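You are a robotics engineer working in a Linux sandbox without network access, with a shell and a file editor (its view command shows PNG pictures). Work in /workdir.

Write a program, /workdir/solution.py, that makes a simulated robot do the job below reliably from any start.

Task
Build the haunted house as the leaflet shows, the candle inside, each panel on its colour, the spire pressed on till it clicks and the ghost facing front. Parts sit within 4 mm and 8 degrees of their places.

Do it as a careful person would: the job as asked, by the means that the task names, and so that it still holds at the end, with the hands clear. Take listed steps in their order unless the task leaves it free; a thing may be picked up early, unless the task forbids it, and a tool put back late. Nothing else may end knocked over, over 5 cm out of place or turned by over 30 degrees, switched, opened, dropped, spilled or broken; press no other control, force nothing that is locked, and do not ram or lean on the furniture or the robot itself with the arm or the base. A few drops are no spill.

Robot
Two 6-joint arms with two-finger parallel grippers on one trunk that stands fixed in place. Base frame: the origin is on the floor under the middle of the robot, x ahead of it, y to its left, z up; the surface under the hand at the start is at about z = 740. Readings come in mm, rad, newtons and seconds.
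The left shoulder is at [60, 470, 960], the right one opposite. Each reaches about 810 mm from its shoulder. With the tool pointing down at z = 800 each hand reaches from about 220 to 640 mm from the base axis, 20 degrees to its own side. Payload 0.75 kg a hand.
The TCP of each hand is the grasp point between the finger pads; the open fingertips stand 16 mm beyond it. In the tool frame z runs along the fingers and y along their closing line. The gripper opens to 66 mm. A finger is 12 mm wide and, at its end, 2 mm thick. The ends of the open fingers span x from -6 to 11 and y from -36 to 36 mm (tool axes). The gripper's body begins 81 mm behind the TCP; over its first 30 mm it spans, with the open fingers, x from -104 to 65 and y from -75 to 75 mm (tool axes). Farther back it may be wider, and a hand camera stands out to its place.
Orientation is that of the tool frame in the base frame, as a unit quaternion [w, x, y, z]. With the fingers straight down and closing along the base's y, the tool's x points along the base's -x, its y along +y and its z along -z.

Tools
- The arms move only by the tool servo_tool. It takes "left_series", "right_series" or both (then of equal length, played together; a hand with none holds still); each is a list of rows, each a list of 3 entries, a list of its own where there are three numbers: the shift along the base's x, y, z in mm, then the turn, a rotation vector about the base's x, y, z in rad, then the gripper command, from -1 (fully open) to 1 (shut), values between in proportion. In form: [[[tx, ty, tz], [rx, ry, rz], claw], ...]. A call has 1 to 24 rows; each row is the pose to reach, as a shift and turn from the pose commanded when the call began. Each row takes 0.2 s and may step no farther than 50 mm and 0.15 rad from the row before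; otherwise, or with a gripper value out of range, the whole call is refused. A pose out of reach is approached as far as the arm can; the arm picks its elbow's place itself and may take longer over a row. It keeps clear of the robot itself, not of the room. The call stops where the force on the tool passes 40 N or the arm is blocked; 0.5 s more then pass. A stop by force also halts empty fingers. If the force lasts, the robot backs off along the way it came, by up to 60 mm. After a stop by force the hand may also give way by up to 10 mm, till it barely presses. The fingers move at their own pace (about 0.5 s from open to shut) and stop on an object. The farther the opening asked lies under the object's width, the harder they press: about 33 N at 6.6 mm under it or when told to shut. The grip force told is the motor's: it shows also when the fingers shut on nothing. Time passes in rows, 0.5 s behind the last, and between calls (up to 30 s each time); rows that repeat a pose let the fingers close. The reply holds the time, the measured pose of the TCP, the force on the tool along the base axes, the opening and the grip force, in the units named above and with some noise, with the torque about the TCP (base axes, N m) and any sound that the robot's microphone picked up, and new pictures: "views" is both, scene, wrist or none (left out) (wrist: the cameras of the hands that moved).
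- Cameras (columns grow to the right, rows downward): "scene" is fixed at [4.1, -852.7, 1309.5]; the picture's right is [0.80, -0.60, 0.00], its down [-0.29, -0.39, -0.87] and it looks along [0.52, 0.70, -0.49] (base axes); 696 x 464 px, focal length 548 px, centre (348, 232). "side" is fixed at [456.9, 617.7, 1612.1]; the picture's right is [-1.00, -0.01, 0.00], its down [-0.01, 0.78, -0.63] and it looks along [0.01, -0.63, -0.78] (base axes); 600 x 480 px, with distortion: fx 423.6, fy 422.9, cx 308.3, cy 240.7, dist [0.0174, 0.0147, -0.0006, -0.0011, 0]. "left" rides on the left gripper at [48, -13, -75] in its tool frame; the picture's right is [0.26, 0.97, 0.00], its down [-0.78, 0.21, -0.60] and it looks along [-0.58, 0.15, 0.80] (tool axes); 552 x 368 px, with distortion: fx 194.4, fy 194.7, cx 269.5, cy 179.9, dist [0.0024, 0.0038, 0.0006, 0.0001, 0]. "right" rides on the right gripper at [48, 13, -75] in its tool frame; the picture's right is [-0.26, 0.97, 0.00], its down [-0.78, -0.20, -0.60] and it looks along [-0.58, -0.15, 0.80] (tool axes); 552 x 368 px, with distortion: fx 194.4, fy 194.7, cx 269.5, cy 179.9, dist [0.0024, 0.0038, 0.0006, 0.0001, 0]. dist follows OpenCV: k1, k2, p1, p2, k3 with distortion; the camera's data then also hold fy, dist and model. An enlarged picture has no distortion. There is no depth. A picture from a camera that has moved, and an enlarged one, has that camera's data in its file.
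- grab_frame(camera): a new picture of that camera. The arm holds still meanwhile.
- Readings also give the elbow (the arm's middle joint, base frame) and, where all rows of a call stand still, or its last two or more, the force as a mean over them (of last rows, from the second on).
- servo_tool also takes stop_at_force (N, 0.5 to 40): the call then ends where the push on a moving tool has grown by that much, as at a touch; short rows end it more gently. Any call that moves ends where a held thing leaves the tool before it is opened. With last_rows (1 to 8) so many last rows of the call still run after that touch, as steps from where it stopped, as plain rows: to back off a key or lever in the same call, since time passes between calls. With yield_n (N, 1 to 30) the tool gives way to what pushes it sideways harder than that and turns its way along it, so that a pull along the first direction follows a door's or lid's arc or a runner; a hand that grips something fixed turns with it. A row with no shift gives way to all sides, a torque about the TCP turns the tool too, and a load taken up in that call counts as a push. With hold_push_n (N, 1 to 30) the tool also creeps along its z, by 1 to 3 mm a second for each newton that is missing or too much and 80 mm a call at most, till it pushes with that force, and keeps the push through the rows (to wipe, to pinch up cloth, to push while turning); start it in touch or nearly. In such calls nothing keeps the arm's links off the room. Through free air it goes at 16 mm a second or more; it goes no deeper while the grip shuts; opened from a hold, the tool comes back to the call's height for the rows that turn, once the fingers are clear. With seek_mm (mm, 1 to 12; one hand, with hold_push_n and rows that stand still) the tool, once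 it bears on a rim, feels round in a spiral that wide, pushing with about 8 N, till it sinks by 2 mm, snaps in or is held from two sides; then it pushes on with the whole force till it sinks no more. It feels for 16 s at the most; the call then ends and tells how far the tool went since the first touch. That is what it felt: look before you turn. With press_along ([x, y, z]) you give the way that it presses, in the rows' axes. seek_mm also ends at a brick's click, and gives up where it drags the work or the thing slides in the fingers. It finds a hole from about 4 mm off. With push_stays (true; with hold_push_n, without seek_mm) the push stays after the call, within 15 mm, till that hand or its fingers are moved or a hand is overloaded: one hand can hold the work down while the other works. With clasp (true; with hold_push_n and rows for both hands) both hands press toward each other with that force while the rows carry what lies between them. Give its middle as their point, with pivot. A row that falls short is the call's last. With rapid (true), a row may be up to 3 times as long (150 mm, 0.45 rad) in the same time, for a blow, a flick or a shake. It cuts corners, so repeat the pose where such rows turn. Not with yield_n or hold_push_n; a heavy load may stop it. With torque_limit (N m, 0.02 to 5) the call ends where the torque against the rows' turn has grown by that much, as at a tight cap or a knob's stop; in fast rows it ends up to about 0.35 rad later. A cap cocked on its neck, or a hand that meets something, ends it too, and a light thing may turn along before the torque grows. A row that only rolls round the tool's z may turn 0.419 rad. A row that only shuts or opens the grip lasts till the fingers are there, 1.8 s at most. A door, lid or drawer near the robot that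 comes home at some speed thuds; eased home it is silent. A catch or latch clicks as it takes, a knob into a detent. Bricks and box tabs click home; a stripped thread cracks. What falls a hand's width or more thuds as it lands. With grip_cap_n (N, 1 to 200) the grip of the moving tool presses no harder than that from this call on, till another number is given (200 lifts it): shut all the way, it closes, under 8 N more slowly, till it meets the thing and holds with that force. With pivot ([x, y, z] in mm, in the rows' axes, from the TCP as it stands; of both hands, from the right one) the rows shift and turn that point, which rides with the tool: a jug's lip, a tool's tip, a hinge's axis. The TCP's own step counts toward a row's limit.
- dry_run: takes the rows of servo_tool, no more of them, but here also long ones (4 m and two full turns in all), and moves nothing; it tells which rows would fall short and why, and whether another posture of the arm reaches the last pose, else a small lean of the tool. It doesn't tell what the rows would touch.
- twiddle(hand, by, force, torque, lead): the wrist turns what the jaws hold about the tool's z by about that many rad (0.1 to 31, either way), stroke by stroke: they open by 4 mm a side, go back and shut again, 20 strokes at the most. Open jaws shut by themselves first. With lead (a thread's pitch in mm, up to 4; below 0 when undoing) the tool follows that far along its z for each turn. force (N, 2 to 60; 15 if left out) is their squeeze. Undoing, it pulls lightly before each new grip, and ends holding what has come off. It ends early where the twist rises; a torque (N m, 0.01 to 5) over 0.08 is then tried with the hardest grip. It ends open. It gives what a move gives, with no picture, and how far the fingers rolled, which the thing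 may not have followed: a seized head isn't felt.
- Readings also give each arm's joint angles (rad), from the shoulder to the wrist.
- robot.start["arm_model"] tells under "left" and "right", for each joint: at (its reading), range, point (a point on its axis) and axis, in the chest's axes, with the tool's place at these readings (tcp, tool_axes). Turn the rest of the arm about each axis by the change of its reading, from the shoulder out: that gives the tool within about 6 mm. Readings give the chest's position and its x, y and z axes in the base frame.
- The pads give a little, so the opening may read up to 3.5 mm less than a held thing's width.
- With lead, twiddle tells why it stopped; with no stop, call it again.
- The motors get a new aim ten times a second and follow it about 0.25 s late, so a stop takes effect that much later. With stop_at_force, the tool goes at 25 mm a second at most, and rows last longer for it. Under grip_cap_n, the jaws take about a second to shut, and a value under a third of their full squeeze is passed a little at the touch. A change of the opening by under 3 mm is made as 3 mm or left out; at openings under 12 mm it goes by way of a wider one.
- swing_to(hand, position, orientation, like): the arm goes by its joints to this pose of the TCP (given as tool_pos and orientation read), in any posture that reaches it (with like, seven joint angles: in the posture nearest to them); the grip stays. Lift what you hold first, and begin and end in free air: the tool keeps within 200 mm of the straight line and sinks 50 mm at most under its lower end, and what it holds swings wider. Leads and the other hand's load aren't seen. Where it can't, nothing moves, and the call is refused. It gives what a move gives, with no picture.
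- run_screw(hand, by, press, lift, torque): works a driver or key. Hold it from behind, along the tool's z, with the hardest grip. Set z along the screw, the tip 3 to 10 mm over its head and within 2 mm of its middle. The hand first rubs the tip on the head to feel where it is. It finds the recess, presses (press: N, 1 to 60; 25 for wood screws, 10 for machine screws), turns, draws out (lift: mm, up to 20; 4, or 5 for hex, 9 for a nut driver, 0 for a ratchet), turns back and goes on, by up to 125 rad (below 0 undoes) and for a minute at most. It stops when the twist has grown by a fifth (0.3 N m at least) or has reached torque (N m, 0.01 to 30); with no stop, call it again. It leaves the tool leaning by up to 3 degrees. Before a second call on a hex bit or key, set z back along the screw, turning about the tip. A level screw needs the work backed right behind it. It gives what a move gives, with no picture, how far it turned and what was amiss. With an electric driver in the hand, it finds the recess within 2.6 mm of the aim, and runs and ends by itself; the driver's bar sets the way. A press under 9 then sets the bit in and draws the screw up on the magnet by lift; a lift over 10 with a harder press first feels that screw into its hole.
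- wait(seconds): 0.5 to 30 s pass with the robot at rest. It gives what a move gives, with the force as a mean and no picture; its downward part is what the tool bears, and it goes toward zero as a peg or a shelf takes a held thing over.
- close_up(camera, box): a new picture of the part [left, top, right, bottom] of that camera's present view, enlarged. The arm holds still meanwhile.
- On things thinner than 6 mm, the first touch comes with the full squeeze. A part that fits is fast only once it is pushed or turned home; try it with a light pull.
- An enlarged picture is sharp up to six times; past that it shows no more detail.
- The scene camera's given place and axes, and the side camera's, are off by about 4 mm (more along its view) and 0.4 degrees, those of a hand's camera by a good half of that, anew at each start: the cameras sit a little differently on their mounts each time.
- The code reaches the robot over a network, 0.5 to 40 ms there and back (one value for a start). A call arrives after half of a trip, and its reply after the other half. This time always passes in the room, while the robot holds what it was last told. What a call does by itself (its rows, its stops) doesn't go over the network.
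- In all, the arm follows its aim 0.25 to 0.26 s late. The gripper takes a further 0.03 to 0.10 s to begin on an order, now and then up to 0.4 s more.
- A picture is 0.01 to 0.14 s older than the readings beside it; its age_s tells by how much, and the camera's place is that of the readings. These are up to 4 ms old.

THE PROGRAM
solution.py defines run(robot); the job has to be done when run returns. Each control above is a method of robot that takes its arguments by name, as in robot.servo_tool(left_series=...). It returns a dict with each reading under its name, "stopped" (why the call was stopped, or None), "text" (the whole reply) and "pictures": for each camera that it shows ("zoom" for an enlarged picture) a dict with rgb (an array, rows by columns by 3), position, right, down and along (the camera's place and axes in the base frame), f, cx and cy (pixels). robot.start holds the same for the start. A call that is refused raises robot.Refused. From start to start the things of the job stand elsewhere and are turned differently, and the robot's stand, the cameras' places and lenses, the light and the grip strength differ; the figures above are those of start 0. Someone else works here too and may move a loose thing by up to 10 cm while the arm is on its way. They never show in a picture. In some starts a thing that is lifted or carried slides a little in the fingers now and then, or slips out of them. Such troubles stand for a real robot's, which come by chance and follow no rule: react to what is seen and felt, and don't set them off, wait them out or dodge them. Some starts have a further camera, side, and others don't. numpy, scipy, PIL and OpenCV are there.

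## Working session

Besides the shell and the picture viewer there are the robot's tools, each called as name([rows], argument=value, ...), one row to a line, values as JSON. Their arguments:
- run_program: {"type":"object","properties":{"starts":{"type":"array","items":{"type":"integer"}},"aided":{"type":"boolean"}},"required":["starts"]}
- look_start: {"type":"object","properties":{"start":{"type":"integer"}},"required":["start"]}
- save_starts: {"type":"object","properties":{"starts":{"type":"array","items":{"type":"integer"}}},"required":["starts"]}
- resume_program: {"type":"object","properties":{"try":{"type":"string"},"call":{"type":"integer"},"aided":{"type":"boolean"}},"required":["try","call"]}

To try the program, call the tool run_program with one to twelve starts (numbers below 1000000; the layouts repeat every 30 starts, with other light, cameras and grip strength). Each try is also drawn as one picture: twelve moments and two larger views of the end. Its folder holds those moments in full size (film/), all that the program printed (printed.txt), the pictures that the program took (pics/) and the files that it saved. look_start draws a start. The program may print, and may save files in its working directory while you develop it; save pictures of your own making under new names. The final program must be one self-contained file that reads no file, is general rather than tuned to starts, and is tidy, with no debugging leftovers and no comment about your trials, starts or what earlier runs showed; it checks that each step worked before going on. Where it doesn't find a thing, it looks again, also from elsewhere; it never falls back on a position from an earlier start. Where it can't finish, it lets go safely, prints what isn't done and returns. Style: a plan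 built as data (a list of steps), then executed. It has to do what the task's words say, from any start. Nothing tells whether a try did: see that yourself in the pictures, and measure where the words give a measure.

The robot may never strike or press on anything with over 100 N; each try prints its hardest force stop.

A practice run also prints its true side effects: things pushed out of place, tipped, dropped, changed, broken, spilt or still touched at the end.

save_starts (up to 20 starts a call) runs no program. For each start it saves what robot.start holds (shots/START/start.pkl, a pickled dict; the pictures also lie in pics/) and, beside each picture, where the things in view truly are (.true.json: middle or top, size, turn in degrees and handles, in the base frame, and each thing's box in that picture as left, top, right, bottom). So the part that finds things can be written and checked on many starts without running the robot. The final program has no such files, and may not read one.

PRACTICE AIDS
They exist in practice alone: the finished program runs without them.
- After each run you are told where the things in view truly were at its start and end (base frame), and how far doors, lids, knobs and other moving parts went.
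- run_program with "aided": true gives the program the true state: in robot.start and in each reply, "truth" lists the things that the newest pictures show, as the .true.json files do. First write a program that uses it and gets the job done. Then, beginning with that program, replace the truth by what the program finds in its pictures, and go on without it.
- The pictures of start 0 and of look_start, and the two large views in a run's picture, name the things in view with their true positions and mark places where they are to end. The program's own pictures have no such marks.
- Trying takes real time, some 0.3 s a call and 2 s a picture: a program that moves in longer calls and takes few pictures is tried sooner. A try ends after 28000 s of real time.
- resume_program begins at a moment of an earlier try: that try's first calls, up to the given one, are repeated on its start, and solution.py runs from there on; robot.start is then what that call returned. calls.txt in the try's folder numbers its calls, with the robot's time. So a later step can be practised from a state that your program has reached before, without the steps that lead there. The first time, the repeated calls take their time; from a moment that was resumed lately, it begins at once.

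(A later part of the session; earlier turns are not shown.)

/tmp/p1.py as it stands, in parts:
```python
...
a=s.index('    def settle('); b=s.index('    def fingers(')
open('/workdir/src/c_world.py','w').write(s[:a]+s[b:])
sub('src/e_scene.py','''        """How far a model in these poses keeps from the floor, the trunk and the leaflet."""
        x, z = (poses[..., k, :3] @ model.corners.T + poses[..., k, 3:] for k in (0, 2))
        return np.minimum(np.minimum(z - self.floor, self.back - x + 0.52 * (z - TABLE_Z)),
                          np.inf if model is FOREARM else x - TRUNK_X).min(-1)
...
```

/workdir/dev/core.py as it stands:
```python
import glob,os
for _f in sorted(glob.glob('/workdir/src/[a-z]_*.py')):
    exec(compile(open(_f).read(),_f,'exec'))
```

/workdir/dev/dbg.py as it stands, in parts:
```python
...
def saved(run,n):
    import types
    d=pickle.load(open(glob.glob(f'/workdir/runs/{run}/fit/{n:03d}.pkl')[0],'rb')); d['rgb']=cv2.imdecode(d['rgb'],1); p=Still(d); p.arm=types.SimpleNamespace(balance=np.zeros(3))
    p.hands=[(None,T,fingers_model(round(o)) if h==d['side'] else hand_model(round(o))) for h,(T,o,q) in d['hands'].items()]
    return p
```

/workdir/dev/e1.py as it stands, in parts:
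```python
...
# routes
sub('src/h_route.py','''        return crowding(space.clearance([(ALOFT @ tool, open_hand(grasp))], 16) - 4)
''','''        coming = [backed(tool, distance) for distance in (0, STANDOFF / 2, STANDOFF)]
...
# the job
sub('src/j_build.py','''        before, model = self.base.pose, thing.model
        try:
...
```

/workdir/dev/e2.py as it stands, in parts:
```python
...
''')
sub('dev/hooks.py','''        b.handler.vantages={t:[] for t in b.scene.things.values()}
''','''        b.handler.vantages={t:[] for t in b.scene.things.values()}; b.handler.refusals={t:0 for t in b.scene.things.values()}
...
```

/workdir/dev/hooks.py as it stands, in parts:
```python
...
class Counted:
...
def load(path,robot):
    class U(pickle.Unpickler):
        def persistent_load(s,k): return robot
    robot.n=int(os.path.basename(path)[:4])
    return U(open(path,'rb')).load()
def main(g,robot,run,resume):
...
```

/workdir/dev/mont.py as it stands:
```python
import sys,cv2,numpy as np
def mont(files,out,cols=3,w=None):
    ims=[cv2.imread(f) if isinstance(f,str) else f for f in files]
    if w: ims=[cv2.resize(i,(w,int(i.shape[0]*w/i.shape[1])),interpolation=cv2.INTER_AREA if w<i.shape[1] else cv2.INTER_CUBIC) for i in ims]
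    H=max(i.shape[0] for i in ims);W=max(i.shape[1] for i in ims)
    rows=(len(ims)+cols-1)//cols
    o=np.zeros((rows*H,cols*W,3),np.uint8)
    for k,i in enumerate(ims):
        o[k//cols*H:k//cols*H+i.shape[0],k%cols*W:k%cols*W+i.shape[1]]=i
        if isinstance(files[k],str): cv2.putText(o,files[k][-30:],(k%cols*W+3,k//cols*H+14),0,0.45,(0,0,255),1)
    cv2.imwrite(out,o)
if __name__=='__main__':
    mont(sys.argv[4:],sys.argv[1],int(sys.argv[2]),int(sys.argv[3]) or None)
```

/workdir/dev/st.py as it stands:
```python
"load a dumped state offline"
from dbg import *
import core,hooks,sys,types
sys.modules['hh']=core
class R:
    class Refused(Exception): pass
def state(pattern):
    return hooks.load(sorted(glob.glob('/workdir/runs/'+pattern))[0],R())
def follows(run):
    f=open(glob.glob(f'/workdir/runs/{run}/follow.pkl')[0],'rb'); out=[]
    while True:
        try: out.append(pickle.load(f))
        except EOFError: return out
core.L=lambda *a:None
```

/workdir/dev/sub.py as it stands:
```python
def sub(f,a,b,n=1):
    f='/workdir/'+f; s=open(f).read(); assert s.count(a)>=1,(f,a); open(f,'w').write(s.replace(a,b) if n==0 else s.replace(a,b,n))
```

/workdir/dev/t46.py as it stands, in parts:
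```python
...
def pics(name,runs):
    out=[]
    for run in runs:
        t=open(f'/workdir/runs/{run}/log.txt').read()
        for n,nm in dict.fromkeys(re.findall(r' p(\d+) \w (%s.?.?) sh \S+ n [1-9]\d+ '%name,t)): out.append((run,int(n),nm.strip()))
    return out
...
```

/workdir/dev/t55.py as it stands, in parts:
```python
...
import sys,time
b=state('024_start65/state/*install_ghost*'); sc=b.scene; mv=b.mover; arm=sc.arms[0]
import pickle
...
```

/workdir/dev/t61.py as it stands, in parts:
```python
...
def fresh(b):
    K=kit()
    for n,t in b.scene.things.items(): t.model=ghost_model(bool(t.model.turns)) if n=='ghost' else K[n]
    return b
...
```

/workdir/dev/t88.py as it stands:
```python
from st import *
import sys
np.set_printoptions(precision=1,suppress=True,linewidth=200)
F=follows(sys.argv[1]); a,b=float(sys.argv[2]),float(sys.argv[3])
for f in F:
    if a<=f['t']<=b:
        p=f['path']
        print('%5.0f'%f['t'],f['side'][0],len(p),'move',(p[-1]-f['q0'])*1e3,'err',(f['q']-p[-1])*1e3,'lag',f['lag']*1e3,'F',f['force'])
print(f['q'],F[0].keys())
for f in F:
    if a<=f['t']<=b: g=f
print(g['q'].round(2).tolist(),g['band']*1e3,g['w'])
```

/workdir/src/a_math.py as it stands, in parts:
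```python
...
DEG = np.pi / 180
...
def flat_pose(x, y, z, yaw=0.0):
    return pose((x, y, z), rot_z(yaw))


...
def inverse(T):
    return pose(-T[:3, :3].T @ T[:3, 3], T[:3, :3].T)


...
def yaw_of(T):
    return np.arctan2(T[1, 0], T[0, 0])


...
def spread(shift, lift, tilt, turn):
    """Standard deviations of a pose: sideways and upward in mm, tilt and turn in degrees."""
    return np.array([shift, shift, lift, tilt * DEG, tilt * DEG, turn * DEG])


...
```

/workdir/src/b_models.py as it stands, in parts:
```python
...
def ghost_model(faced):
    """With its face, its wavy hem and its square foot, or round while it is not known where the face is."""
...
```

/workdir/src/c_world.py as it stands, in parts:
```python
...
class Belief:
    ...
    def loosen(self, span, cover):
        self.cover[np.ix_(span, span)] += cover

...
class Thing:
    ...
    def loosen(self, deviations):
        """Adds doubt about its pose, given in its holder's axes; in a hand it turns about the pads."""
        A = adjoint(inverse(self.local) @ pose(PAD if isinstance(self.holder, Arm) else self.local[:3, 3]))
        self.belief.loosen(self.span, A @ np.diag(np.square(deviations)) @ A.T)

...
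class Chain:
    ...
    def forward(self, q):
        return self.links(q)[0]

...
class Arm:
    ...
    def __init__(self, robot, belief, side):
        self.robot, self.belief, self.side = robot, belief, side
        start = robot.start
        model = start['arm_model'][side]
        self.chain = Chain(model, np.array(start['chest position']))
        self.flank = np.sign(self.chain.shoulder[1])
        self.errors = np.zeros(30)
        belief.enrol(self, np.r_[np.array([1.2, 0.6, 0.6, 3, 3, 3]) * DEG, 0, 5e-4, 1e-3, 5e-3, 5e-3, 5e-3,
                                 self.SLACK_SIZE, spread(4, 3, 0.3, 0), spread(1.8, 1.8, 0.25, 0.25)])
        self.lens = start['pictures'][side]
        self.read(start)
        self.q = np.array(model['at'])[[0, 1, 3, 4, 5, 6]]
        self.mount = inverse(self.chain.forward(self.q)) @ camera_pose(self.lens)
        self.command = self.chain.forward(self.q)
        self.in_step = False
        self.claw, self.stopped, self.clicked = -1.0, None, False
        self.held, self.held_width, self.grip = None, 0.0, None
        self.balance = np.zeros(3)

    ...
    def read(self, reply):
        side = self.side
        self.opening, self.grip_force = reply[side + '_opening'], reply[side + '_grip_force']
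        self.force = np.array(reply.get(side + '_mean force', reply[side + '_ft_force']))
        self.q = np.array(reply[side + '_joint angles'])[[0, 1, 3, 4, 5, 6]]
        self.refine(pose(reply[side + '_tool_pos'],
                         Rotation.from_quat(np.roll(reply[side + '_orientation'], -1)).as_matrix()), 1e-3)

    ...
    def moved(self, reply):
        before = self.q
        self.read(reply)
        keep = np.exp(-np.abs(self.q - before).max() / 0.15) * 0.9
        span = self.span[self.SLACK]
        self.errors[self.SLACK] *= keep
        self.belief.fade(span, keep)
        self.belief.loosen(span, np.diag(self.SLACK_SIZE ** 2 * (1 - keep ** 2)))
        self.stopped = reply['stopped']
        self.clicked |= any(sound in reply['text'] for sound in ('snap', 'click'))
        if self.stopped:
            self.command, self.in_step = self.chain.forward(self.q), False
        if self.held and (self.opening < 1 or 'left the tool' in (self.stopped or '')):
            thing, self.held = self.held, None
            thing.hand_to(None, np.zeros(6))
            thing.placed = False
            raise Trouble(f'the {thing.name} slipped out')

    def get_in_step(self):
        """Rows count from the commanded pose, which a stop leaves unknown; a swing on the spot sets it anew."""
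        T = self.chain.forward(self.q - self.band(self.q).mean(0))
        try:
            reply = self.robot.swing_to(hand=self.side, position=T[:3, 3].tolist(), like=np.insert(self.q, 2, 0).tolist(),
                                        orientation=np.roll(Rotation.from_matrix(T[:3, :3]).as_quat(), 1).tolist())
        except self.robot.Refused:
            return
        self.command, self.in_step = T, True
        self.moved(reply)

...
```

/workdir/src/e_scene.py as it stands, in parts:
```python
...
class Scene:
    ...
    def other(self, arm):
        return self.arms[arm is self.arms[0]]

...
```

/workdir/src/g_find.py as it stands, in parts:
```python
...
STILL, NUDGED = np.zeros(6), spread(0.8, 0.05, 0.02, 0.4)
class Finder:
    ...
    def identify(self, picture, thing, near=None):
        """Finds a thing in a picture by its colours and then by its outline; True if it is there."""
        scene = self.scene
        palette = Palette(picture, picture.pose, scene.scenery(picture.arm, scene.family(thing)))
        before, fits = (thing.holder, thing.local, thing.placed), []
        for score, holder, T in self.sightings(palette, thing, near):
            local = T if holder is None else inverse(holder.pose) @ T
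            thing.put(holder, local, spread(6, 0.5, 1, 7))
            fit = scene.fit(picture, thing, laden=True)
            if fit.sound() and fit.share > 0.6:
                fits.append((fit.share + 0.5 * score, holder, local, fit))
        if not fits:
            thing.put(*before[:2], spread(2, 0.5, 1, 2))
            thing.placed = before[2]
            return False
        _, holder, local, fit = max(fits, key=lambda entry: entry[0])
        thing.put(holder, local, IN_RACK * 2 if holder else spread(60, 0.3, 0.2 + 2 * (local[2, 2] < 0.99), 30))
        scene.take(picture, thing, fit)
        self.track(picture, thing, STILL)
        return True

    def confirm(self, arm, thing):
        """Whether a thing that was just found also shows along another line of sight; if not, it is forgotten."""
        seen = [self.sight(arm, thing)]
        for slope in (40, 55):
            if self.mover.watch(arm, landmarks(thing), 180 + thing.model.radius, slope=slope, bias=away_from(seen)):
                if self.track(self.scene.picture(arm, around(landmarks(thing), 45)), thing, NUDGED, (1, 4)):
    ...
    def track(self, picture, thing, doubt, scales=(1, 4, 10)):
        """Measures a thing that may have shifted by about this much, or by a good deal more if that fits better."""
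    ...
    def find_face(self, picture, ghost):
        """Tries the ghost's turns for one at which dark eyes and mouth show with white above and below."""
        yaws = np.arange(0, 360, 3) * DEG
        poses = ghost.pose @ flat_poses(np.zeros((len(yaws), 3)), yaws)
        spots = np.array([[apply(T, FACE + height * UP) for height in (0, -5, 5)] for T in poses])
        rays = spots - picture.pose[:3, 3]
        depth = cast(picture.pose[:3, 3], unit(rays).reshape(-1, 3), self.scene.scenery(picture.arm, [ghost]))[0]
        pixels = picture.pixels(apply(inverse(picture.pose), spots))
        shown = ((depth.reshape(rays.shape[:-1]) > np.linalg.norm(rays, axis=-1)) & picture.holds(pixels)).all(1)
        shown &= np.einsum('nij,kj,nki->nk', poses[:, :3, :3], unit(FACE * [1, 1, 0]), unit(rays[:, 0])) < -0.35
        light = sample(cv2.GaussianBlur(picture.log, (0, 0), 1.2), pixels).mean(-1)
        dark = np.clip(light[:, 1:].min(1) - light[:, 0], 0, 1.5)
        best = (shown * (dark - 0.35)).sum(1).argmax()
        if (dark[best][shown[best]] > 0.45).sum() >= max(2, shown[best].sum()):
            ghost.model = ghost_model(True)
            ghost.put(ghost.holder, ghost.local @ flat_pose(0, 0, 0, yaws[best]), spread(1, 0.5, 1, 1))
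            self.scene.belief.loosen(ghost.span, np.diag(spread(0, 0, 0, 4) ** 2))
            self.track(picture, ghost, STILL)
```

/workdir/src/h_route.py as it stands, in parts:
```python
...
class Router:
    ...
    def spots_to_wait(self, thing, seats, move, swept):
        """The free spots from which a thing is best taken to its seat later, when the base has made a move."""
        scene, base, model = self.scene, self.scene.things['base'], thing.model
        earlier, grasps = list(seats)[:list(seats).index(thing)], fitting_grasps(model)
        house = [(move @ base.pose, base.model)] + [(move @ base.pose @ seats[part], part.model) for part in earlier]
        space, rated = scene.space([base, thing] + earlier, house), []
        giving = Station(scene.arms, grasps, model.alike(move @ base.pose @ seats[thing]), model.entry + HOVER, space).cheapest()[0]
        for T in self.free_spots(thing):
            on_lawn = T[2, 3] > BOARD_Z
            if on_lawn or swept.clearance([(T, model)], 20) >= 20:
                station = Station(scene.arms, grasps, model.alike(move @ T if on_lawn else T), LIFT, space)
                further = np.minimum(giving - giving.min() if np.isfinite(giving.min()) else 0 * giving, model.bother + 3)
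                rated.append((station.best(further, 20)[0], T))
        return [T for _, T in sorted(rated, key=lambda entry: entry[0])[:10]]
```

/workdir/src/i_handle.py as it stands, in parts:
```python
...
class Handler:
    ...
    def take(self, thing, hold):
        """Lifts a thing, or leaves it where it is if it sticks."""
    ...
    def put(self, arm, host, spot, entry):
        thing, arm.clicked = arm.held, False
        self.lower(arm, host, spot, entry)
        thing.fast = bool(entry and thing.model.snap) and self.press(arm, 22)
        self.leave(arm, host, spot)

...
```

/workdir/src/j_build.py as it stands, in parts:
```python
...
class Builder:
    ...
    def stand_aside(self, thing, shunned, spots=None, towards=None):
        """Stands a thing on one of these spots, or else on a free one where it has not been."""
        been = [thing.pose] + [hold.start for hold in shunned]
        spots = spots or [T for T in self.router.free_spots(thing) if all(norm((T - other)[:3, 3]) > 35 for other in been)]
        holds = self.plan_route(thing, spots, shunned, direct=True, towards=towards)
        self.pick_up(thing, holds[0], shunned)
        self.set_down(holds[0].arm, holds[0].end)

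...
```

```bash
cd /workdir/dev && awk '$1>=1017 && $1<=1135' ../runs/032_start151/log.txt | grep -v ' p[0-9]\| miss ' | cut -c1-200; python t88.py 032_start151 1035 1260 | grep ' l ' | cut -c1-200; grep -n 'swing' ../runs/032_start151/calls.txt | cut -c1-150; cat ../src/f_move.py
```

```text
1017 PLACED ceiling [-0.5 -0.3 -0.3 -0.  -0.1 -0.4]
1017 ===== install roof 534 cpu 71
1017 route roof 0.2 14.0 [('right', array([368., -72., 878.]), array([ 0.,  0., 59.]))]
1037 grip 31.3 [ 0.6  0.   1.4 -0.   0.  -0. ]
1039 lifted [ 0.4 -0.4 29.4] [ 0.3 -0.9 -3.2]
1052   STOP right stopped in row 7 (right hand): the held thing left the tool; the commanded pose is now the measured one opening 0.0 [ 378.6 -444.   837.9]
1052 TROUBLE the roof slipped out
1071 search roof True
1071 route roof 0.3 14.0 [('right', array([369., -71., 878.]), array([ 0.,  0., 59.]))]
1083 grip 31.3 [-0.9 -0.   1.4  0.  -0.1 -0. ]
1086 lifted [ 0.8  0.4 29.7] [ 1.  -0.1 -2.8]
1112    at 72 left [ 0.2 -0.5  0.7] [ 2.8  4.1 -0.2]
1114    at 56 left [ 0.6 -0.2  0. ] [ 0.6 -0.5  1. ]
1116    at 40 left [ 0.3 -0.9 -0.7] [-0.3  0.6  0.8]
1118    at 24 left [ 0.5 -0.5 -0.7] [0.4 0.4 0.7]
1120    at 8 left [-0.2 -0.7 -1.2] [0.2 0.1 0.6]
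1123    at 0 left [0.2 0.  1.1] [0.6 0.5 3.2]
1125    at 0 left [0.4 0.7 0.2] [ 0.6  0.6 14.9]
1126 is down [ 0.6  1.2  1.5 -0.7 -0.6 -0. ]
1134 PLACED roof [-0.2  0.  -1.   0.6  0.6  0.4]
1134 ===== install spire 599 cpu 76
1135 route spire 2.9 14.0 [('right', array([369., -72., 948.]), array([ 0.,  0., 16.]))]
 1048 l 23 move [1140.8  461.1 -266.3 -737.2 -638.2 1647. ] err [-2.1  0.9  0.1  2.  -0.6 -0.3] lag [-4.6  4.5 13.6  7.6  4.9 -3.3] F [-0.6  3.6 -1.4]
 1056 l 23 move [-1141.9  -462.5   265.    739.6   637.6 -1647.9] err [-13.7   5.7  -8.4  -0.8   2.8  -9. ] lag [-11.2  26.1  -8.9  -3.4  -0.6  -6.4] F [ 2.8 -0.1  2.2]
 1073 l 1 move [13.4 -6.2  9.   0.9 -3.1  8.5] err [-11.8   0.7  -2.3  -0.7   5.1  -7.7] lag [-14.3  21.1  -2.8  -3.3   9.8 -10.7] F [1.3 0.6 0.7]
 1092 l 15 move [ 947.2  237.1 -188.3  347.1 -743.9 -172.3] err [ -7.  -10.    1.9  -1.9   6.5   2.9] lag [-9.5 -7.7 15.4 -5.8 14.2  5.5] F [-1.2  2.  -1.2]
 1138 l 15 move [-932.3 -235.2  198.9 -346.   734.   180.2] err [-11.8   1.   -5.7  -0.6   1.8 -12. ] lag [ -9.3  21.3  -6.2   2.1  -1.5 -15. ] F [ 3.4 -0.4  0.8]
 1163 l 15 move [ 938.1  243.4 -163.5  366.9 -764.3 -195.1] err [-5.2 -9.9  4.7 -1.1  3.2 -3.1] lag [-7.7 -7.6 18.2 -5.1 11.  -0.5] F [-1.6  2.7 -2.2]
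 1196 l 15 move [-922.9 -239.2  174.9 -368.2  758.4  210.8] err [-13.6   8.5 -14.6   0.4   9.8 -15.7] lag [-11.1  28.9 -15.1   3.1   6.4 -18.6] F [ 2.9 -1.   1.6]
 1217 l 25 move [  529.8  1191.7  -881.9   755.9  -837.5 -1550.4] err [-6.8 -8.7 10.1  7.4  1.9 -7.3] lag [-9.3 -1.  23.6  2.2  8.  -4.7] F [-5.4  3.7  0.1]
 1248 l 26 move [ -511.9 -1195.4   892.5  -758.7   828.2  1572. ] err [-12.7   5.   -8.3  -0.4   2.6 -13.4] lag [-10.2  25.3  -8.8   2.4  -0.8 -16.4] F [ 3.5 -1.2  2.1]
1:1 0.9 s swing_to
2:2 1.7 s swing_to
556:556 918.8 s swing_to


# ---------------------------------------------------------------- getting about

LEVERS = np.array([560.0, 560.0, 460.0, 330.0, 330.0, 330.0])
MARGIN = 22.0
STEPS = np.array([step for step in itertools.product((-1, 0, 1), repeat=3) if any(step)])


def joint_line(start, goal, step):
    count = int(norm((goal - start) * LEVERS) / step) + 1
    return list(np.linspace(start, goal, count + 1)[1:])


def lift(q):
    """A change of the joints that raises the hand."""
    return np.array([0, -1, 0.35, 0, 0.4 * np.cos(q[3]), 0])


@functools.lru_cache(None)
def views():
    """Ways to look at a point: each line of sight, and the tool's axes for a dozen ways to hold the camera on it."""
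    angles = np.array(list(itertools.product(range(0, 360, 15), (10, 22, 35, 48, 62, 76)))) * DEG
    sights = np.array([tool_axes(heading, np.pi / 2 - slope) for heading, slope in angles])
    holds = np.array([rot_z(roll) @ rot_y(pitch) @ rot_x(aside)
                      for roll in (-0.7, 0, 0.7) for pitch, aside in ((0.08, 0), (0.26, 0), (0.17, -0.45), (0.17, 0.45))])
    return sights[:, :, 2], sights[:, None] @ holds


class Mover:
    """Takes the arms through free air, and finds places to look from."""

    def __init__(self, scene):
        self.scene = scene
        self.random = np.random.default_rng(2)

    def laden(self, arm, q):
        """The arm's posed models, with what it holds."""
        body = arm.body(q)
        return body + [(body[0][0] @ arm.held.local, arm.held.model)] if arm.held else body

    def space_for(self, arm, more=()):
        other = self.scene.other(arm)
        return self.scene.space(more=self.laden(other, other.q) + list(more))

    def escape(self, arm, start, space, wanted):
        """Readings that lead from a posture out into free air, never nearer to anything than at first; or None."""
        T, first = arm.pose_at(start), space.clearance(self.laden(arm, start), wanted)
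        queue, seen, most, best = [(0, (0, 0, 0), first, [start])], {(0, 0, 0)}, MARGIN + 3, None
        while queue and len(seen) < 900 and most < wanted:
            _, cell, room, path = heapq.heappop(queue)
            if room > most:
                most, best = room, path
            for step in set(map(tuple, cell + STEPS)) - seen if most < wanted else ():
                seen.add(step)
                shift = 10.0 * np.array(step)
                q = arm.chain.within(arm.posture(pose(shift) @ T))
                room = space.clearance(self.laden(arm, q), wanted)
                if room > min(first - 1.5, 12) and norm((q - path[-1]) * LEVERS) < 150:
                    heapq.heappush(queue, (0.12 * norm(shift) + 0.06 * shift @ (T[:3, 2] - UP) - room, step, room, path + [q]))
        return best

    def cross(self, arm, start, goal, space):
        """Corners of a way between two postures in free air, or None; a tree grows from each until they meet."""
        def advance(a, b):
            for q in joint_line(a, b, 20):
                if space.clearance(self.laden(arm, q), MARGIN) < MARGIN:
                    break
                a = q
            return a

        def grow(tree, target):
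            branch = min(tree, key=lambda branch: norm((branch[-1] - target) * LEVERS))
            tree.append(branch + [advance(branch[-1], target)])
            return tree[-1]

        trees = [[start]], [[goal]]
        for k in range(300):
            size = min(0.012 * k, 0.4) * self.random.random()
            near = start + (goal - start) * self.random.choice([0, 1, self.random.random()])
            target = near + size * (self.random.uniform(0, 3) * lift(near) + self.random.normal(size=6) * (k > 8))
            one = grow(trees[k % 2], arm.chain.within(target) if k else start)
            two = grow(trees[1 - k % 2], one[-1])
            if np.allclose(one[-1], two[-1]):
                rest = two + one[-2::-1] if k % 2 else one + two[-2::-1]
                corners = [rest.pop(0)]
                while rest:
                    far = next((n for n in range(len(rest) - 1, 0, -1) if np.allclose(advance(corners[-1], rest[n]), rest[n])), 0)
                    corners, rest = corners + [rest[far]], rest[far + 1:]
                return corners
        return None

    def way(self, arm, goal):
        """Readings that lead to the goal without touching anything, closer together near obstacles; or None."""
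        space = self.space_for(arm)
        for room in (MARGIN + 4, 55):
            back = space.clearance(self.laden(arm, goal), 1) >= 1 and self.escape(arm, goal, space, room)
            out = back and self.escape(arm, arm.q, space, room)
            if not out:
                break
            corners = self.cross(arm, out[-1], back[-1], space)
            if corners:
                path = [q for a, b in zip(corners, corners[1:]) for q in joint_line(a, b, 21)]
                path = [q for k, q in enumerate(path, 1 - len(path)) if k % 2 == 0 or space.clearance(self.laden(arm, q), 30) < 30]
                return out[1:] + path + back[-2::-1]
        return None

    def go(self, arm, goal):
        """Goes to these readings; False if there is no free way."""
        for _ in range(3):
            path = self.way(arm, goal)
            if path is None:
                return False
            if arm.follow(path):
                if not arm.in_step:
                    arm.get_in_step()
                return True
        raise Trouble(f'the {arm.side} arm was stopped on its way')

    def travel(self, arm, goal, alone=False):
        """Goes to these readings; the other arm makes way if it has to and may."""
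        if not self.go(arm, goal):
            if alone:
                raise Trouble(f'the {arm.side} arm finds no free way')
            self.park(self.scene.other(arm))
            self.travel(arm, goal, alone=True)

    def park(self, arm):
        home = pose((330, arm.flank * 430, 1080), tool_axes(0, 0.15))
        self.travel(arm, arm.posture(home), alone=True)

    def make_way(self, arm, postures):
        """Parks the other arm if it is near this arm's coming postures."""
        other = self.scene.other(arm)
        space = Space(self.laden(other, other.q))
        if any(space.clearance(arm.body(q), 60) < 60 for q in postures):
            self.park(other)

    def vantage(self, arm, points, distance, slope=40, bias=None, unlike=(), obstacles=(), through=()):
        """Readings from which the hand's camera sees these points well, or None.

        It prefers to look down by the slope (degrees), along lines with a low bias, from postures unlike the given
        ones. It keeps clear of further obstacles, and the things named in through do not count as hiding the points.
        """
        sights, axes = views()
        reaches = distance * np.array([0.7, 1.0, 1.35, 1.8])
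        eyes = points.mean(0) - sights[:, None] * reaches[:, None]
        poses = np.tile(np.eye(4), (*eyes.shape[:2], axes.shape[1], 1, 1))
        poses[..., :3, :3] = axes[:, None]
        poses[..., :3, 3] = eyes[:, :, None] - (axes @ arm.eye[:3, 3])[:, None]
        q = arm.chain.angles(poses)
        cost = 0.6 * arm.strain(poses) + 1.5 * np.abs(np.log(reaches / distance))[:, None]
        cost += ((np.arcsin(-sights[:, 2]) / DEG - slope) / 30)[:, None, None] ** 2
        cost += np.linalg.norm((q - arm.q) * LEVERS, axis=-1) / 2500
        if bias:
            cost += bias(sights)[:, None, None]
        for posture in unlike:
            cost += 3 * np.exp(-((q - posture) ** 2 @ [6, 6, 3, 1, 1.5, 1]))
        space = self.space_for(arm, obstacles)
        open_ = np.isfinite(cost)
        cost[open_] += np.where(space.leeway(poses[open_], hand_model(round(arm.opening))) > 35, 0, np.inf)
        cameras = poses[open_] @ arm.eye
        seen = (points - cameras[:, None, :3, 3]) @ cameras[:, :3, :3]
        u, v = (seen[..., :2] / np.maximum(seen[..., 2:], 1)).transpose(2, 0, 1)
        cost[open_] += 4 * ((np.abs(u) > 1.3) | (v < -0.85) | (v > -0.2)).mean(1)
        scenery = [entry for entry in self.scene.scenery(arm, through) if entry[0] is not arm]
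        scenery += [(None, T, model) for T, model in obstacles]
        traced = set()
        for _ in range(400):
            best = np.unravel_index(cost.argmin(), cost.shape)
            if not np.isfinite(cost[best]):
                return None
            if best[:2] in traced:
                posture = arm.posture(poses[best])
                if space.clearance(self.laden(arm, posture), 35) >= 35:
                    return posture
                cost[best] = np.inf
            else:
                traced.add(best[:2])
                rays = points - eyes[best[:2]]
                cost[best[:2]] += 6 * (cast(eyes[best[:2]], unit(rays), scenery)[0] < np.linalg.norm(rays, axis=1) - 4).mean()
        return None

    def watch(self, arm, points, distance, **wishes):
        """Goes to a vantage; False if there is none to be reached."""
        posture = self.vantage(arm, points, distance, **wishes)
        return posture is not None and self.go(arm, posture)
```

```bash
cd /workdir && cat src/e_scene.py; sed -n 1,30p dev/t61.py; grep -n 'def saved' -A14 dev/dbg.py
```

```text
# ---------------------------------------------------------------- the scene

class Space:
    """Obstacles: some posed models, a floor, the robot's stand and the leaflet leaning back behind the things."""

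    def __init__(self, posed, floor=TABLE_Z, back=np.inf):
        self.points = np.concatenate([np.zeros((0, 3))] + [apply(T, model.cloud) for T, model in posed]).T
        self.broad = [(inverse(T), solid) for T, model in posed for solid in model.solids if solid.radius > 60]
        self.floor, self.back = floor, back

    def leeway(self, poses, model):
        """How far a model in these poses keeps from the floor, the leaflet and the robot's stand and shoulders."""
        x, y, z = (poses[..., k, :3] @ model.corners.T + poses[..., k, 3:] for k in range(3))
        rooms = [z - self.floor, self.back - x + 0.52 * (z - TABLE_Z), np.maximum(x - 180, z - 865),
                 np.maximum(np.hypot(x - 60, np.abs(y) - 470) - 85, z - 1005), x - 60 + 1000 * (model is FOREARM)]
        return np.min(rooms, axis=0).min(-1)

    def clearance(self, body, enough=15.0):
        """How far these posed models keep from the obstacles; at most enough."""
        least = enough
        for T, model in body:
            corners = apply(T, model.corners)
            low, high = corners.min(0), corners.max(0)
            least = min(least, self.leeway(T, model))
            near = ((self.points > low[:, None] - least) & (self.points < high[:, None] + least)).all(0)
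            if near.any():
                near = T[:3, :3].T @ (self.points[:, near] - T[:3, 3:])
                for solid in model.solids:
                    close = (np.abs(near - solid.middle[:, None]) < solid.half[:, None] + least).all(0)
                    if close.any():
                        least = min(least, solid.distance(near[:, close].T).min())
                for view, solid in self.broad:
                    least = min(least, solid.distance(apply(view, corners)).min())
            if least < 0:
                break
        return least


TABLE_X, TABLE_Y = (185, 740), (-680, 680)
FIT_NOISE = spread(0.15, 0.15, 0.06, 0.06)
IN_RACK = spread(0.7, 0.4, 2.2, 2)


class Scene:
    """The arms and the things, and looking at them."""

    def __init__(self, robot):
        self.robot, self.belief = robot, Belief()
        self.arms = [Arm(robot, self.belief, side) for side in ('left', 'right')]
        self.things = {name: Thing(self.belief, name, model) for name, model in kit().items()}
        self.floor, self.front, self.back = TABLE_Z + 145, TABLE_X[0], np.inf
        for rack, parts in RACKED.items():
            for name, place in parts.items():
                self.things[name].put(self.things[rack], pose(place), IN_RACK)
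                self.things[name].haunts[self.things[rack]] = pose(place)
        self.things['ghost'].haunts[self.things['post rack']] = pose(SPARE_HOLE)

    def other(self, arm):
        return self.arms[arm is self.arms[0]]

    def present(self, but=()):
        return [thing for thing in self.things.values() if thing.found and thing not in but]

    def family(self, thing):
        """The thing and all that rides on it."""
        children = [child for child in self.things.values() if child.placed and child.holder is thing]
        return [thing] + [member for child in children for member in self.family(child)]

    def parts(self, thing):
        """The models of a thing's family, posed in its frame."""
        frame = inverse(thing.pose)
        return [(frame @ member.pose, member.model) for member in self.family(thing)]

    def space(self, but=(), more=()):
        """The obstacles that stand still."""
        standing = [(thing.pose, thing.model) for thing in self.present(but) if thing.holder not in self.arms]
        return Space(standing + list(more), self.floor, self.back)

    def scenery(self, viewer, but=()):
        other = self.other(viewer)
        return ([(thing, thing.pose, thing.model) for thing in self.present(but)] + [(other, *limb) for limb in other.body(other.q)]
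                + [(viewer, viewer.pose, fingers_model(round(viewer.opening)))])

    def picture(self, arm, points=None):
        """A picture of this hand's camera, enlarged on these points up to some three pixels a millimetre."""
        lens = arm.lens
        size = np.array(lens['rgb'].shape[1::-1])
        low, high = np.zeros(2), size
        if points is not None:
            seen = apply(inverse(arm.pose @ arm.eye), points)
            pixels = np.clip([lens['cx'], lens['cy']] + lens['f'] * seen[:, :2] / np.maximum(seen[:, 2:], 5), 0, size)
            least = max(1 / 6, lens['f'] / max(seen[:, 2].mean(), 5) / 3)
            extent = size * min(max(((np.ptp(pixels, axis=0) + 16) / size).max(), least), 1)
            low = np.clip((pixels.min(0) + pixels.max(0) - extent) / 2, 0, size - extent)
            high = low + extent
        box = [int(round(v)) for v in (*low, *high)]
        return Picture(arm, self.robot.close_up(camera=arm.side, box=box)['pictures']['zoom'])

    def relation(self, picture, thing):
        """How the filter's errors move the thing against the camera, in its own frame."""
        return adjoint(inverse(thing.pose)) @ (thing.jacobian() - picture.arm.jacobian(of_camera=True))

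    def fit(self, picture, thing, laden=False):
        """Fits a thing, alone or with all that rides on it, within what is believed."""
        H, parts, others = self.relation(picture, thing), self.parts(thing), self.scenery(picture.arm, self.family(thing))
        cover, count = H @ self.belief.cover @ H.T + np.diag(4 * FIT_NOISE ** 2), len(parts) if laden else 1
        return picture.fit(parts[:count], thing.pose, cover, lambda T: others + [(None, T @ local, model) for local, model in parts[count:]])

    def take(self, picture, thing, fit):
        """Takes a fit into the filter. A model's size is a little off, which tells most along the view."""
        points = fit.edges.points[fit.good]
        middle, size = points.mean(0), max(4 * points.std(0).max(), 10)
        ray = middle - (inverse(thing.pose) @ picture.pose)[:3, 3]
        noise = np.diag(FIT_NOISE ** 2 + np.r_[0, 0, 0, [(0.4 / size) ** 2] * 3])
        noise[:3, :3] += np.outer(ray, ray) * (0.3 / size) ** 2
        shift = adjoint(pose(middle))
        self.belief.correct(self.relation(picture, thing), fit.twist, fit.information,
                            shift @ noise @ shift.T * (1 + 10 * max(0.95 - fit.share, 0)) ** 2)
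from st import *
import sys,time
def fresh(b):
    K=kit()
    for n,t in b.scene.things.items(): t.model=ghost_model(bool(t.model.turns)) if n=='ghost' else K[n]
    return b
if __name__=='__main__':
  for pat in sys.argv[1:]:
    b=fresh(state(pat)); sc=b.scene; t=sc.things[pat.split('install_')[1].strip('*').replace('_',' ')]; t0=time.time()
    if t.name=='ghost': t.model=ghost_model(True)
    H,c=b.router.route(t,[b.base.pose@b.seats[t]],[],GAPE); print(pat,round(c,1),[(h.arm.side,h.end[:3,3].round()) for h in H],round(time.time()-t0,1))
35:def saved(run,n):
36-    import types
37-    d=pickle.load(open(glob.glob(f'/workdir/runs/{run}/fit/{n:03d}.pkl')[0],'rb')); d['rgb']=cv2.imdecode(d['rgb'],1); p=Still(d); p.arm=types.SimpleNamespace(balance=np.zeros(3))
38-    p.hands=[(None,T,fingers_model(round(o)) if h==d['side'] else hand_model(round(o))) for h,(T,o,q) in d['hands'].items()]
39-    return p
```

```bash
cd /workdir/dev && cat > t91.py <<'EOF'
from st import *
import sys,os
np.set_printoptions(precision=1,suppress=True,linewidth=200)
for run in sorted(glob.glob('/workdir/runs/032*')):
  F=follows(os.path.basename(run))
  for side in('left','right'):
    E=np.array([np.abs(f['q']-f['path'][-1]).max()*1e3 for f in F if f['side']==side and f['free'] and not f['push'].any() and len(f['path'])])
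    print(run[-8:],side[0],len(E),np.percentile(E,[50,90,99,100]),(E>15).sum(),(E>20).sum(),end=' | ')
  print()
EOF
python t91.py
```

```text
start149 l 145 [ 4.9  8.5 14.3 17.5] 1 0 | start149 r 201 [ 5.1  9.4 14.3 15.7] 2 0 | 
start150 l 137 [ 5.3 10.3 16.7 21. ] 3 1 | start150 r 160 [ 5.3  9.  11.6 13.9] 0 0 | 
start151 l 443 [ 8.9 15.1 23.2 26.7] 46 16 | start151 r 287 [ 5.1  9.3 15.8 23.3] 4 2 | 
start152 l 184 [ 5.7 10.6 17.4 24.8] 6 1 | start152 r 123 [ 5.2  9.9 13.6 16.2] 1 0 | 
start153 l 165 [ 5.5  9.9 13.7 15.9] 2 0 | start153 r 235 [ 5.8 10.6 17.8 24.4] 8 1 | 
start154 l 221 [ 5.3  9.5 13.8 20.9] 2 1 | start154 r 156 [ 5.1  8.3 16.  19.2] 2 0 | 
start155 l 173 [ 5.3  9.2 14.  14.5] 0 0 | start155 r 123 [ 5.1  8.7 14.7 19. ] 2 0 | 
start156 l 91 [ 6.2 11.  20.1 33.5] 5 1 | start156 r 116 [ 5.5 10.6 23.2 36.5] 6 2 | 
start157 l 147 [ 5.4 11.  17.5 17.9] 5 0 | start157 r 179 [ 5.8 10.4 16.5 19.4] 3 0 | 
start158 l 143 [ 5.3  9.5 12.8 13.7] 0 0 | start158 r 146 [ 5.3  9.4 13.8 15.8] 1 0 | 
start159 l 165 [ 6.4 10.6 15.3 22.6] 2 1 | start159 r 171 [ 5.7 10.7 18.9 21. ] 5 1 | 
start160 l 173 [ 5.7 11.8 19.5 27.5] 7 2 | start160 r 161 [ 5.4  8.4 12.4 14.9] 0 0 | 
```

```bash
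cd /workdir && cp -r src src_bak8 && python - <<'EOF'
import sys,re,glob
sys.path.insert(0,'dev')
from sub import sub
for f in glob.glob('src/*.py'):
    s=open(f).read()
    t=re.sub(r'(?:self\.scene|scene|self)\.other\((\w+)\)',r'\1.mate',s)
    if t!=s: open(f,'w').write(t)
sub('src/e_scene.py','''    def other(self, arm):
        return self.arms[arm is self.arms[0]]

''','')
sub('src/e_scene.py','''        self.things = {name''','''        self.arms[0].mate, self.arms[1].mate = self.arms[::-1]
        self.things = {name''')
sub('src/c_world.py','''        self.robot, self.belief, self.side = robot, belief, side
        start''','''        self.robot, self.belief, self.side, self.mate = robot, belief, side, None
        start''')
sub('src/c_world.py','''        if self.stopped:
            self.command, self.in_step = self.chain.forward(self.q), False
''','''        for arm in (self, self.mate) if self.stopped else ():
            arm.read(reply)
            arm.command, arm.in_step = arm.chain.forward(arm.q), False
''')
sub('src/c_world.py','''which a stop leaves unknown;''','''which a stop of either arm leaves unknown;''')
sub('src/h_route.py','''else 0 * giving, model''','''else np.zeros(giving.shape), model''')
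sub('src/j_build.py','''        been = [thing.pose] + [hold.start for hold in shunned]''','''        been = [hold.start for hold in shunned] + [thing.pose] * (thing.holder not in self.scene.arms)''')
EOF
grep -n 'other(' src/*.py; grep -n 'mate' src/*.py | wc -l
python - <<'EOF'
import sys
sys.path.insert(0,'/workdir/dev')
from sub import sub
sub('dev/hooks.py','''    return U(open(path,'rb')).load()''','''    b=U(open(path,'rb')).load(); a=b.scene.arms; a[0].mate,a[1].mate=a[1],a[0]
    return b''')
EOF
grep -n 'other(' dev/hooks.py dev/build.py; sed -n 80,120p dev/hooks.py; grep -n 'class Still' -A14 dev/dbg.py; sed -n '/^class Picture/,/def rays/p' src/d_see.py; sed -n '/^class Fit/,/^class /p' src/d_see.py | head -30
```

```text
17
    def installed(r,b,step):
        t=b.scene.things[step.part]; S=b.base.pose@b.seats[t]
        L('PLACED',t.name,min((gap(T,S)*[1,1,1,57,57,57] for T in t.model.alike(t.pose,180)),key=lambda x:np.abs(x[3:]).sum()))
    wrap(B,'install',installed)
    if resume:
        import glob
        off=lambda f:sum(np.abs(a.q-np.array(robot.start[a.side+'_joint angles'])[[0,1,3,4,5,6]]).sum() for a in load(f,robot).scene.arms)
        resume=min([f for p in resume.split(',') for f in glob.glob('/workdir/runs/'+p)],key=off); L0('resume',resume,off(resume))
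        b=load(resume,robot); fresh=g['kit']()
        for n,t in b.scene.things.items(): t.model=g['ghost_model'](bool(t.model.turns)) if n=='ghost' else fresh[n]
        b.handler.vantages={t:[] for t in b.scene.things.values()}; b.handler.refusals={t:0 for t in b.scene.things.values()}
        b.seats={b.scene.things[s.part]:g['flat_pose'](*s.seat[:3],s.seat[3]*g['DEG']) for s in g['PLAN'] if s.seat}
        g['Builder']=lambda robot,plan:b
        flags=[f.split(':')[0] for f in open('/workdir/dev/flags').read().split() if f.split(':')[1] in resume]
        if 'nopress' in flags:
            p0=g['Handler'].press; g['Handler'].press=lambda s,arm,most:most>25 and p0(s,arm,most)
        if 'noway' in flags:
            r0=B.plan_route; left=[2]
            def pr(s,thing,*a,**k):
                if left[0]: left[0]-=1; raise g['NoWay'](thing)
                return r0(s,thing,*a,**k)
            B.plan_route=pr
        k=[(s.action+'_'+s.part).replace(' ','_') for s in g['PLAN']].index(os.path.basename(resume)[5:-4]); g['PLAN']=g['PLAN'][k:k+int(open('/workdir/dev/nsteps').read())]
    try: run(robot)
    except Exception:
        L(traceback.format_exc()); print(traceback.format_exc()[-600:])
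    L('END',robot.n,'cpu',int(time.process_time())); print('time',int(time.time()-t0),'cpu',int(time.process_time()))
23:class Still:
24-    "a saved picture with a fixed pose"
25-    def __new__(cls,d):
26-        p=Picture.__new__(StillPic); p.rgb=d['rgb']; p.f=d['f']; p.centre=d['centre']; p.size=np.array(p.rgb.shape[1::-1])
27-        p.plain=p.rgb.astype(np.float32); p.log=np.log(cv2.GaussianBlur(p.plain,(0,0),.6)+BLACK_LEVEL); p.soft=cv2.blur(p.log,(5,5)); p.T=d['T']; p.d=d; return p
28:class StillPic(Picture):
29-    @property
30-    def pose(self): return self.T
31-def keep(sc,pic,name,**more):
32-    return dict(name=name,rgb=pic.rgb,f=pic.f,centre=pic.centre,T=pic.pose,side=pic.arm.side,hands={a.side:(a.pose,a.opening) for a in sc.arms},q=pic.arm.q,**more)
33-def truth(robot,name,k=0):
34-    return [t for t in robot.start['truth'] if name in t['name']][k]
35-def saved(run,n):
36-    import types
37-    d=pickle.load(open(glob.glob(f'/workdir/runs/{run}/fit/{n:03d}.pkl')[0],'rb')); d['rgb']=cv2.imdecode(d['rgb'],1); p=Still(d); p.arm=types.SimpleNamespace(balance=np.zeros(3))
38-    p.hands=[(None,T,fingers_model(round(o)) if h==d['side'] else hand_model(round(o))) for h,(T,o,q) in d['hands'].items()]
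39-    return p
class Picture:
    """An enlarged picture of a hand camera; it holds while that arm stays where it is."""

    def __init__(self, arm, data):
        self.arm, self.rgb = arm, data['rgb']
        self.f, self.centre = data['f'], np.array([data['cx'], data['cy']]) - 0.5
        self.size = np.array(self.rgb.shape[1::-1])
        self.plain = self.rgb.astype(np.float32)
        self.log = np.log(cv2.GaussianBlur(self.plain, (0, 0), 0.6) + BLACK_LEVEL)
        self.soft = cv2.blur(self.log, (5, 5))
        arm.refine(camera_pose(data) @ inverse(arm.mount), 1e-4)

    @property
    def pose(self):
        return self.arm.pose @ self.arm.eye

    def pixels(self, seen):
        """Where points, given in the camera's frame, lie in the picture."""
        return self.centre + self.f * seen[..., :2] / np.maximum(seen[..., 2:], 1.0)

    def holds(self, pixels, margin=2):
        return ((pixels > margin) & (pixels < self.size - 1 - margin)).all(-1)

    def rays(self, pixels):
class Fit:
    pose: np.ndarray
    twist: np.ndarray = None
    information: np.ndarray = None
    share: float = 0.0
    count: int = 0
    surprise: float = 0.0
    edges: Edges = None
    good: np.ndarray = None

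    def sound(self, expected=False):
        """Whether it can be trusted; a few edges do for a thing that shows just where it was expected."""
        return self.surprise < 30 and (self.share >= 0.55 and self.count >= 20 or expected and self.share > 0.85 and self.count >= 12)
```

```bash
cd /workdir && python - <<'EOF'
import sys
sys.path.insert(0,'dev')
from sub import sub
sub('src/g_find.py','''            scene.take(picture, thing, fit)
            if thing.name == 'ghost' and not thing.model.turns:
                self.find_face(picture, thing)
        return bool(fit)

    def find_face(self, picture, ghost):
        """Tries the ghost's turns for one at which dark eyes and mouth show with white above and below."""
        yaws = np.arange(0, 360, 3) * DEG
''','''            scene.take(picture, thing, fit)
        return bool(fit)

    def find_face(self, picture, ghost):
        """Tries the ghost's turns for one at which dark eyes and mouth show with white above and below; True if that is news."""
        yaws = np.arange(0, 360, 3) * DEG
''')
sub('src/g_find.py','''        if (dark[best][shown[best]] > 0.45).sum() >= max(2, shown[best].sum()):
            ghost.model = ghost_model(True)
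            ghost.put(ghost.holder, ghost.local @ flat_pose(0, 0, 0, yaws[best]), spread(1, 0.5, 1, 1))
            self.scene.belief.loosen(ghost.span, np.diag(spread(0, 0, 0, 4) ** 2))
            self.track(picture, ghost, STILL)
''','''        if (dark[best][shown[best]] > 0.45).sum() < max(2, shown[best].sum()) or ghost.model.turns and np.cos(yaws[best]) > 0.92:
            return False
        ghost.model = ghost_model(True)
        ghost.put(ghost.holder, ghost.local @ flat_pose(0, 0, 0, yaws[best]), spread(1, 0.5, 1, 1))
        self.scene.belief.loosen(ghost.span, np.diag(spread(0, 0, 0, 4) ** 2))
        self.track(picture, ghost, STILL)
        return True
''')
EOF
cd dev && cat > t92.py <<'EOF'
"find_face on all saved pictures of the ghost"
from t61 import *
import os,re,types
def scene_at(b,run,n,faced):
    sc=b.scene; p=saved(run,n); d=p.d
    for a in sc.arms: T,a.opening,a.q=d['hands'][a.side]
    for name,t in sc.things.items():
        t.placed=name in d['things']
        if t.placed: t.put(None,d['things'][name],spread(1,1,1,1))
    p.arm=[a for a in sc.arms if a.side==d['side']][0]
    sc.things['ghost'].model=ghost_model(faced)
    return p
for run in sorted(glob.glob('/workdir/runs/'+sys.argv[1])):
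    run=os.path.basename(run); log=open(f'/workdir/runs/{run}/log.txt').read()
    if '===== install ghost' not in log: continue
    b=fresh(state(run+'/state/*install_ghost*')); g=b.scene.things['ghost']; known=g.model.turns
    pics=sorted({int(x) for x in re.findall(r' p(\d+) \w ghost sh',log[log.index('===== install ghost'):])})
    out=[]
    for n in pics:
        p=scene_at(b,run,n,True)
        if not g.placed: continue
        b.finder.track(p,g,spread(.5,.5,.5,.5),(1,4)); T=g.pose
        if b.finder.find_face(p,g): out.append('%d:%d'%(n,yaw_of(inverse(T)@g.pose)/DEG))
    print(run,'known' if known else 'round',len(pics),pics[0],*out,flush=True)
EOF
time python t92.py '032*'
```

```text
032_start149 known 37 194
032_start150 known 15 189
032_start151 known 154 215
032_start152 known 17 200
032_start153 round 33 206 207:-144 221:175
032_start154 round 82 209 213:108 220:28 222:28 224:28 225:28 226:28 227:178 239:44 241:44 243:44 245:44 247:44 249:44 251:44 253:44 255:44 258:45
032_start155 round 17 192 194:27
032_start157 known 26 183
032_start158 known 16 185
032_start159 known 15 209
032_start160 known 15 211
real	0m56.937s
user	1m29.058s
sys	0m0.770s
```

```bash
cd /workdir && grep ' p2\(0[5-9]\|1[0-9]\|2[0-3]\) . ghost' runs/032_start153/log.txt | cut -c1-60 | awk '{printf "%s %s n%s; ", $2,$6,$8}'; python dev/mont.py /tmp/m.png 3 600 runs/032_start153/fit/{207,208,221}.jpg runs/032_start154/fit/{227,239,258}.jpg
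```

```text
p206 1.00 n56; p207 0.54 n27; p207 0.55 n28; p207 0.57 n29; p208 1.00 n63; p209 0.92 n46; p210 0.92 n50; p211 0.93 n47; p212 0.91 n30; p213 0.82 n33; p213 0.79 n32; p213 0.49 n11; p214 0.67 n25; p214 0.72 n31; p214 0.72 n33; p215 0.88 n47; p216 1.00 n33; p217 1.00 n33; p218 0.99 n31; p219 0.94 n30; p220 1.00 n34; p221 0.97 n61; p221 0.93 n132; p222 0.96 n106; p223 0.92 n103; 
```

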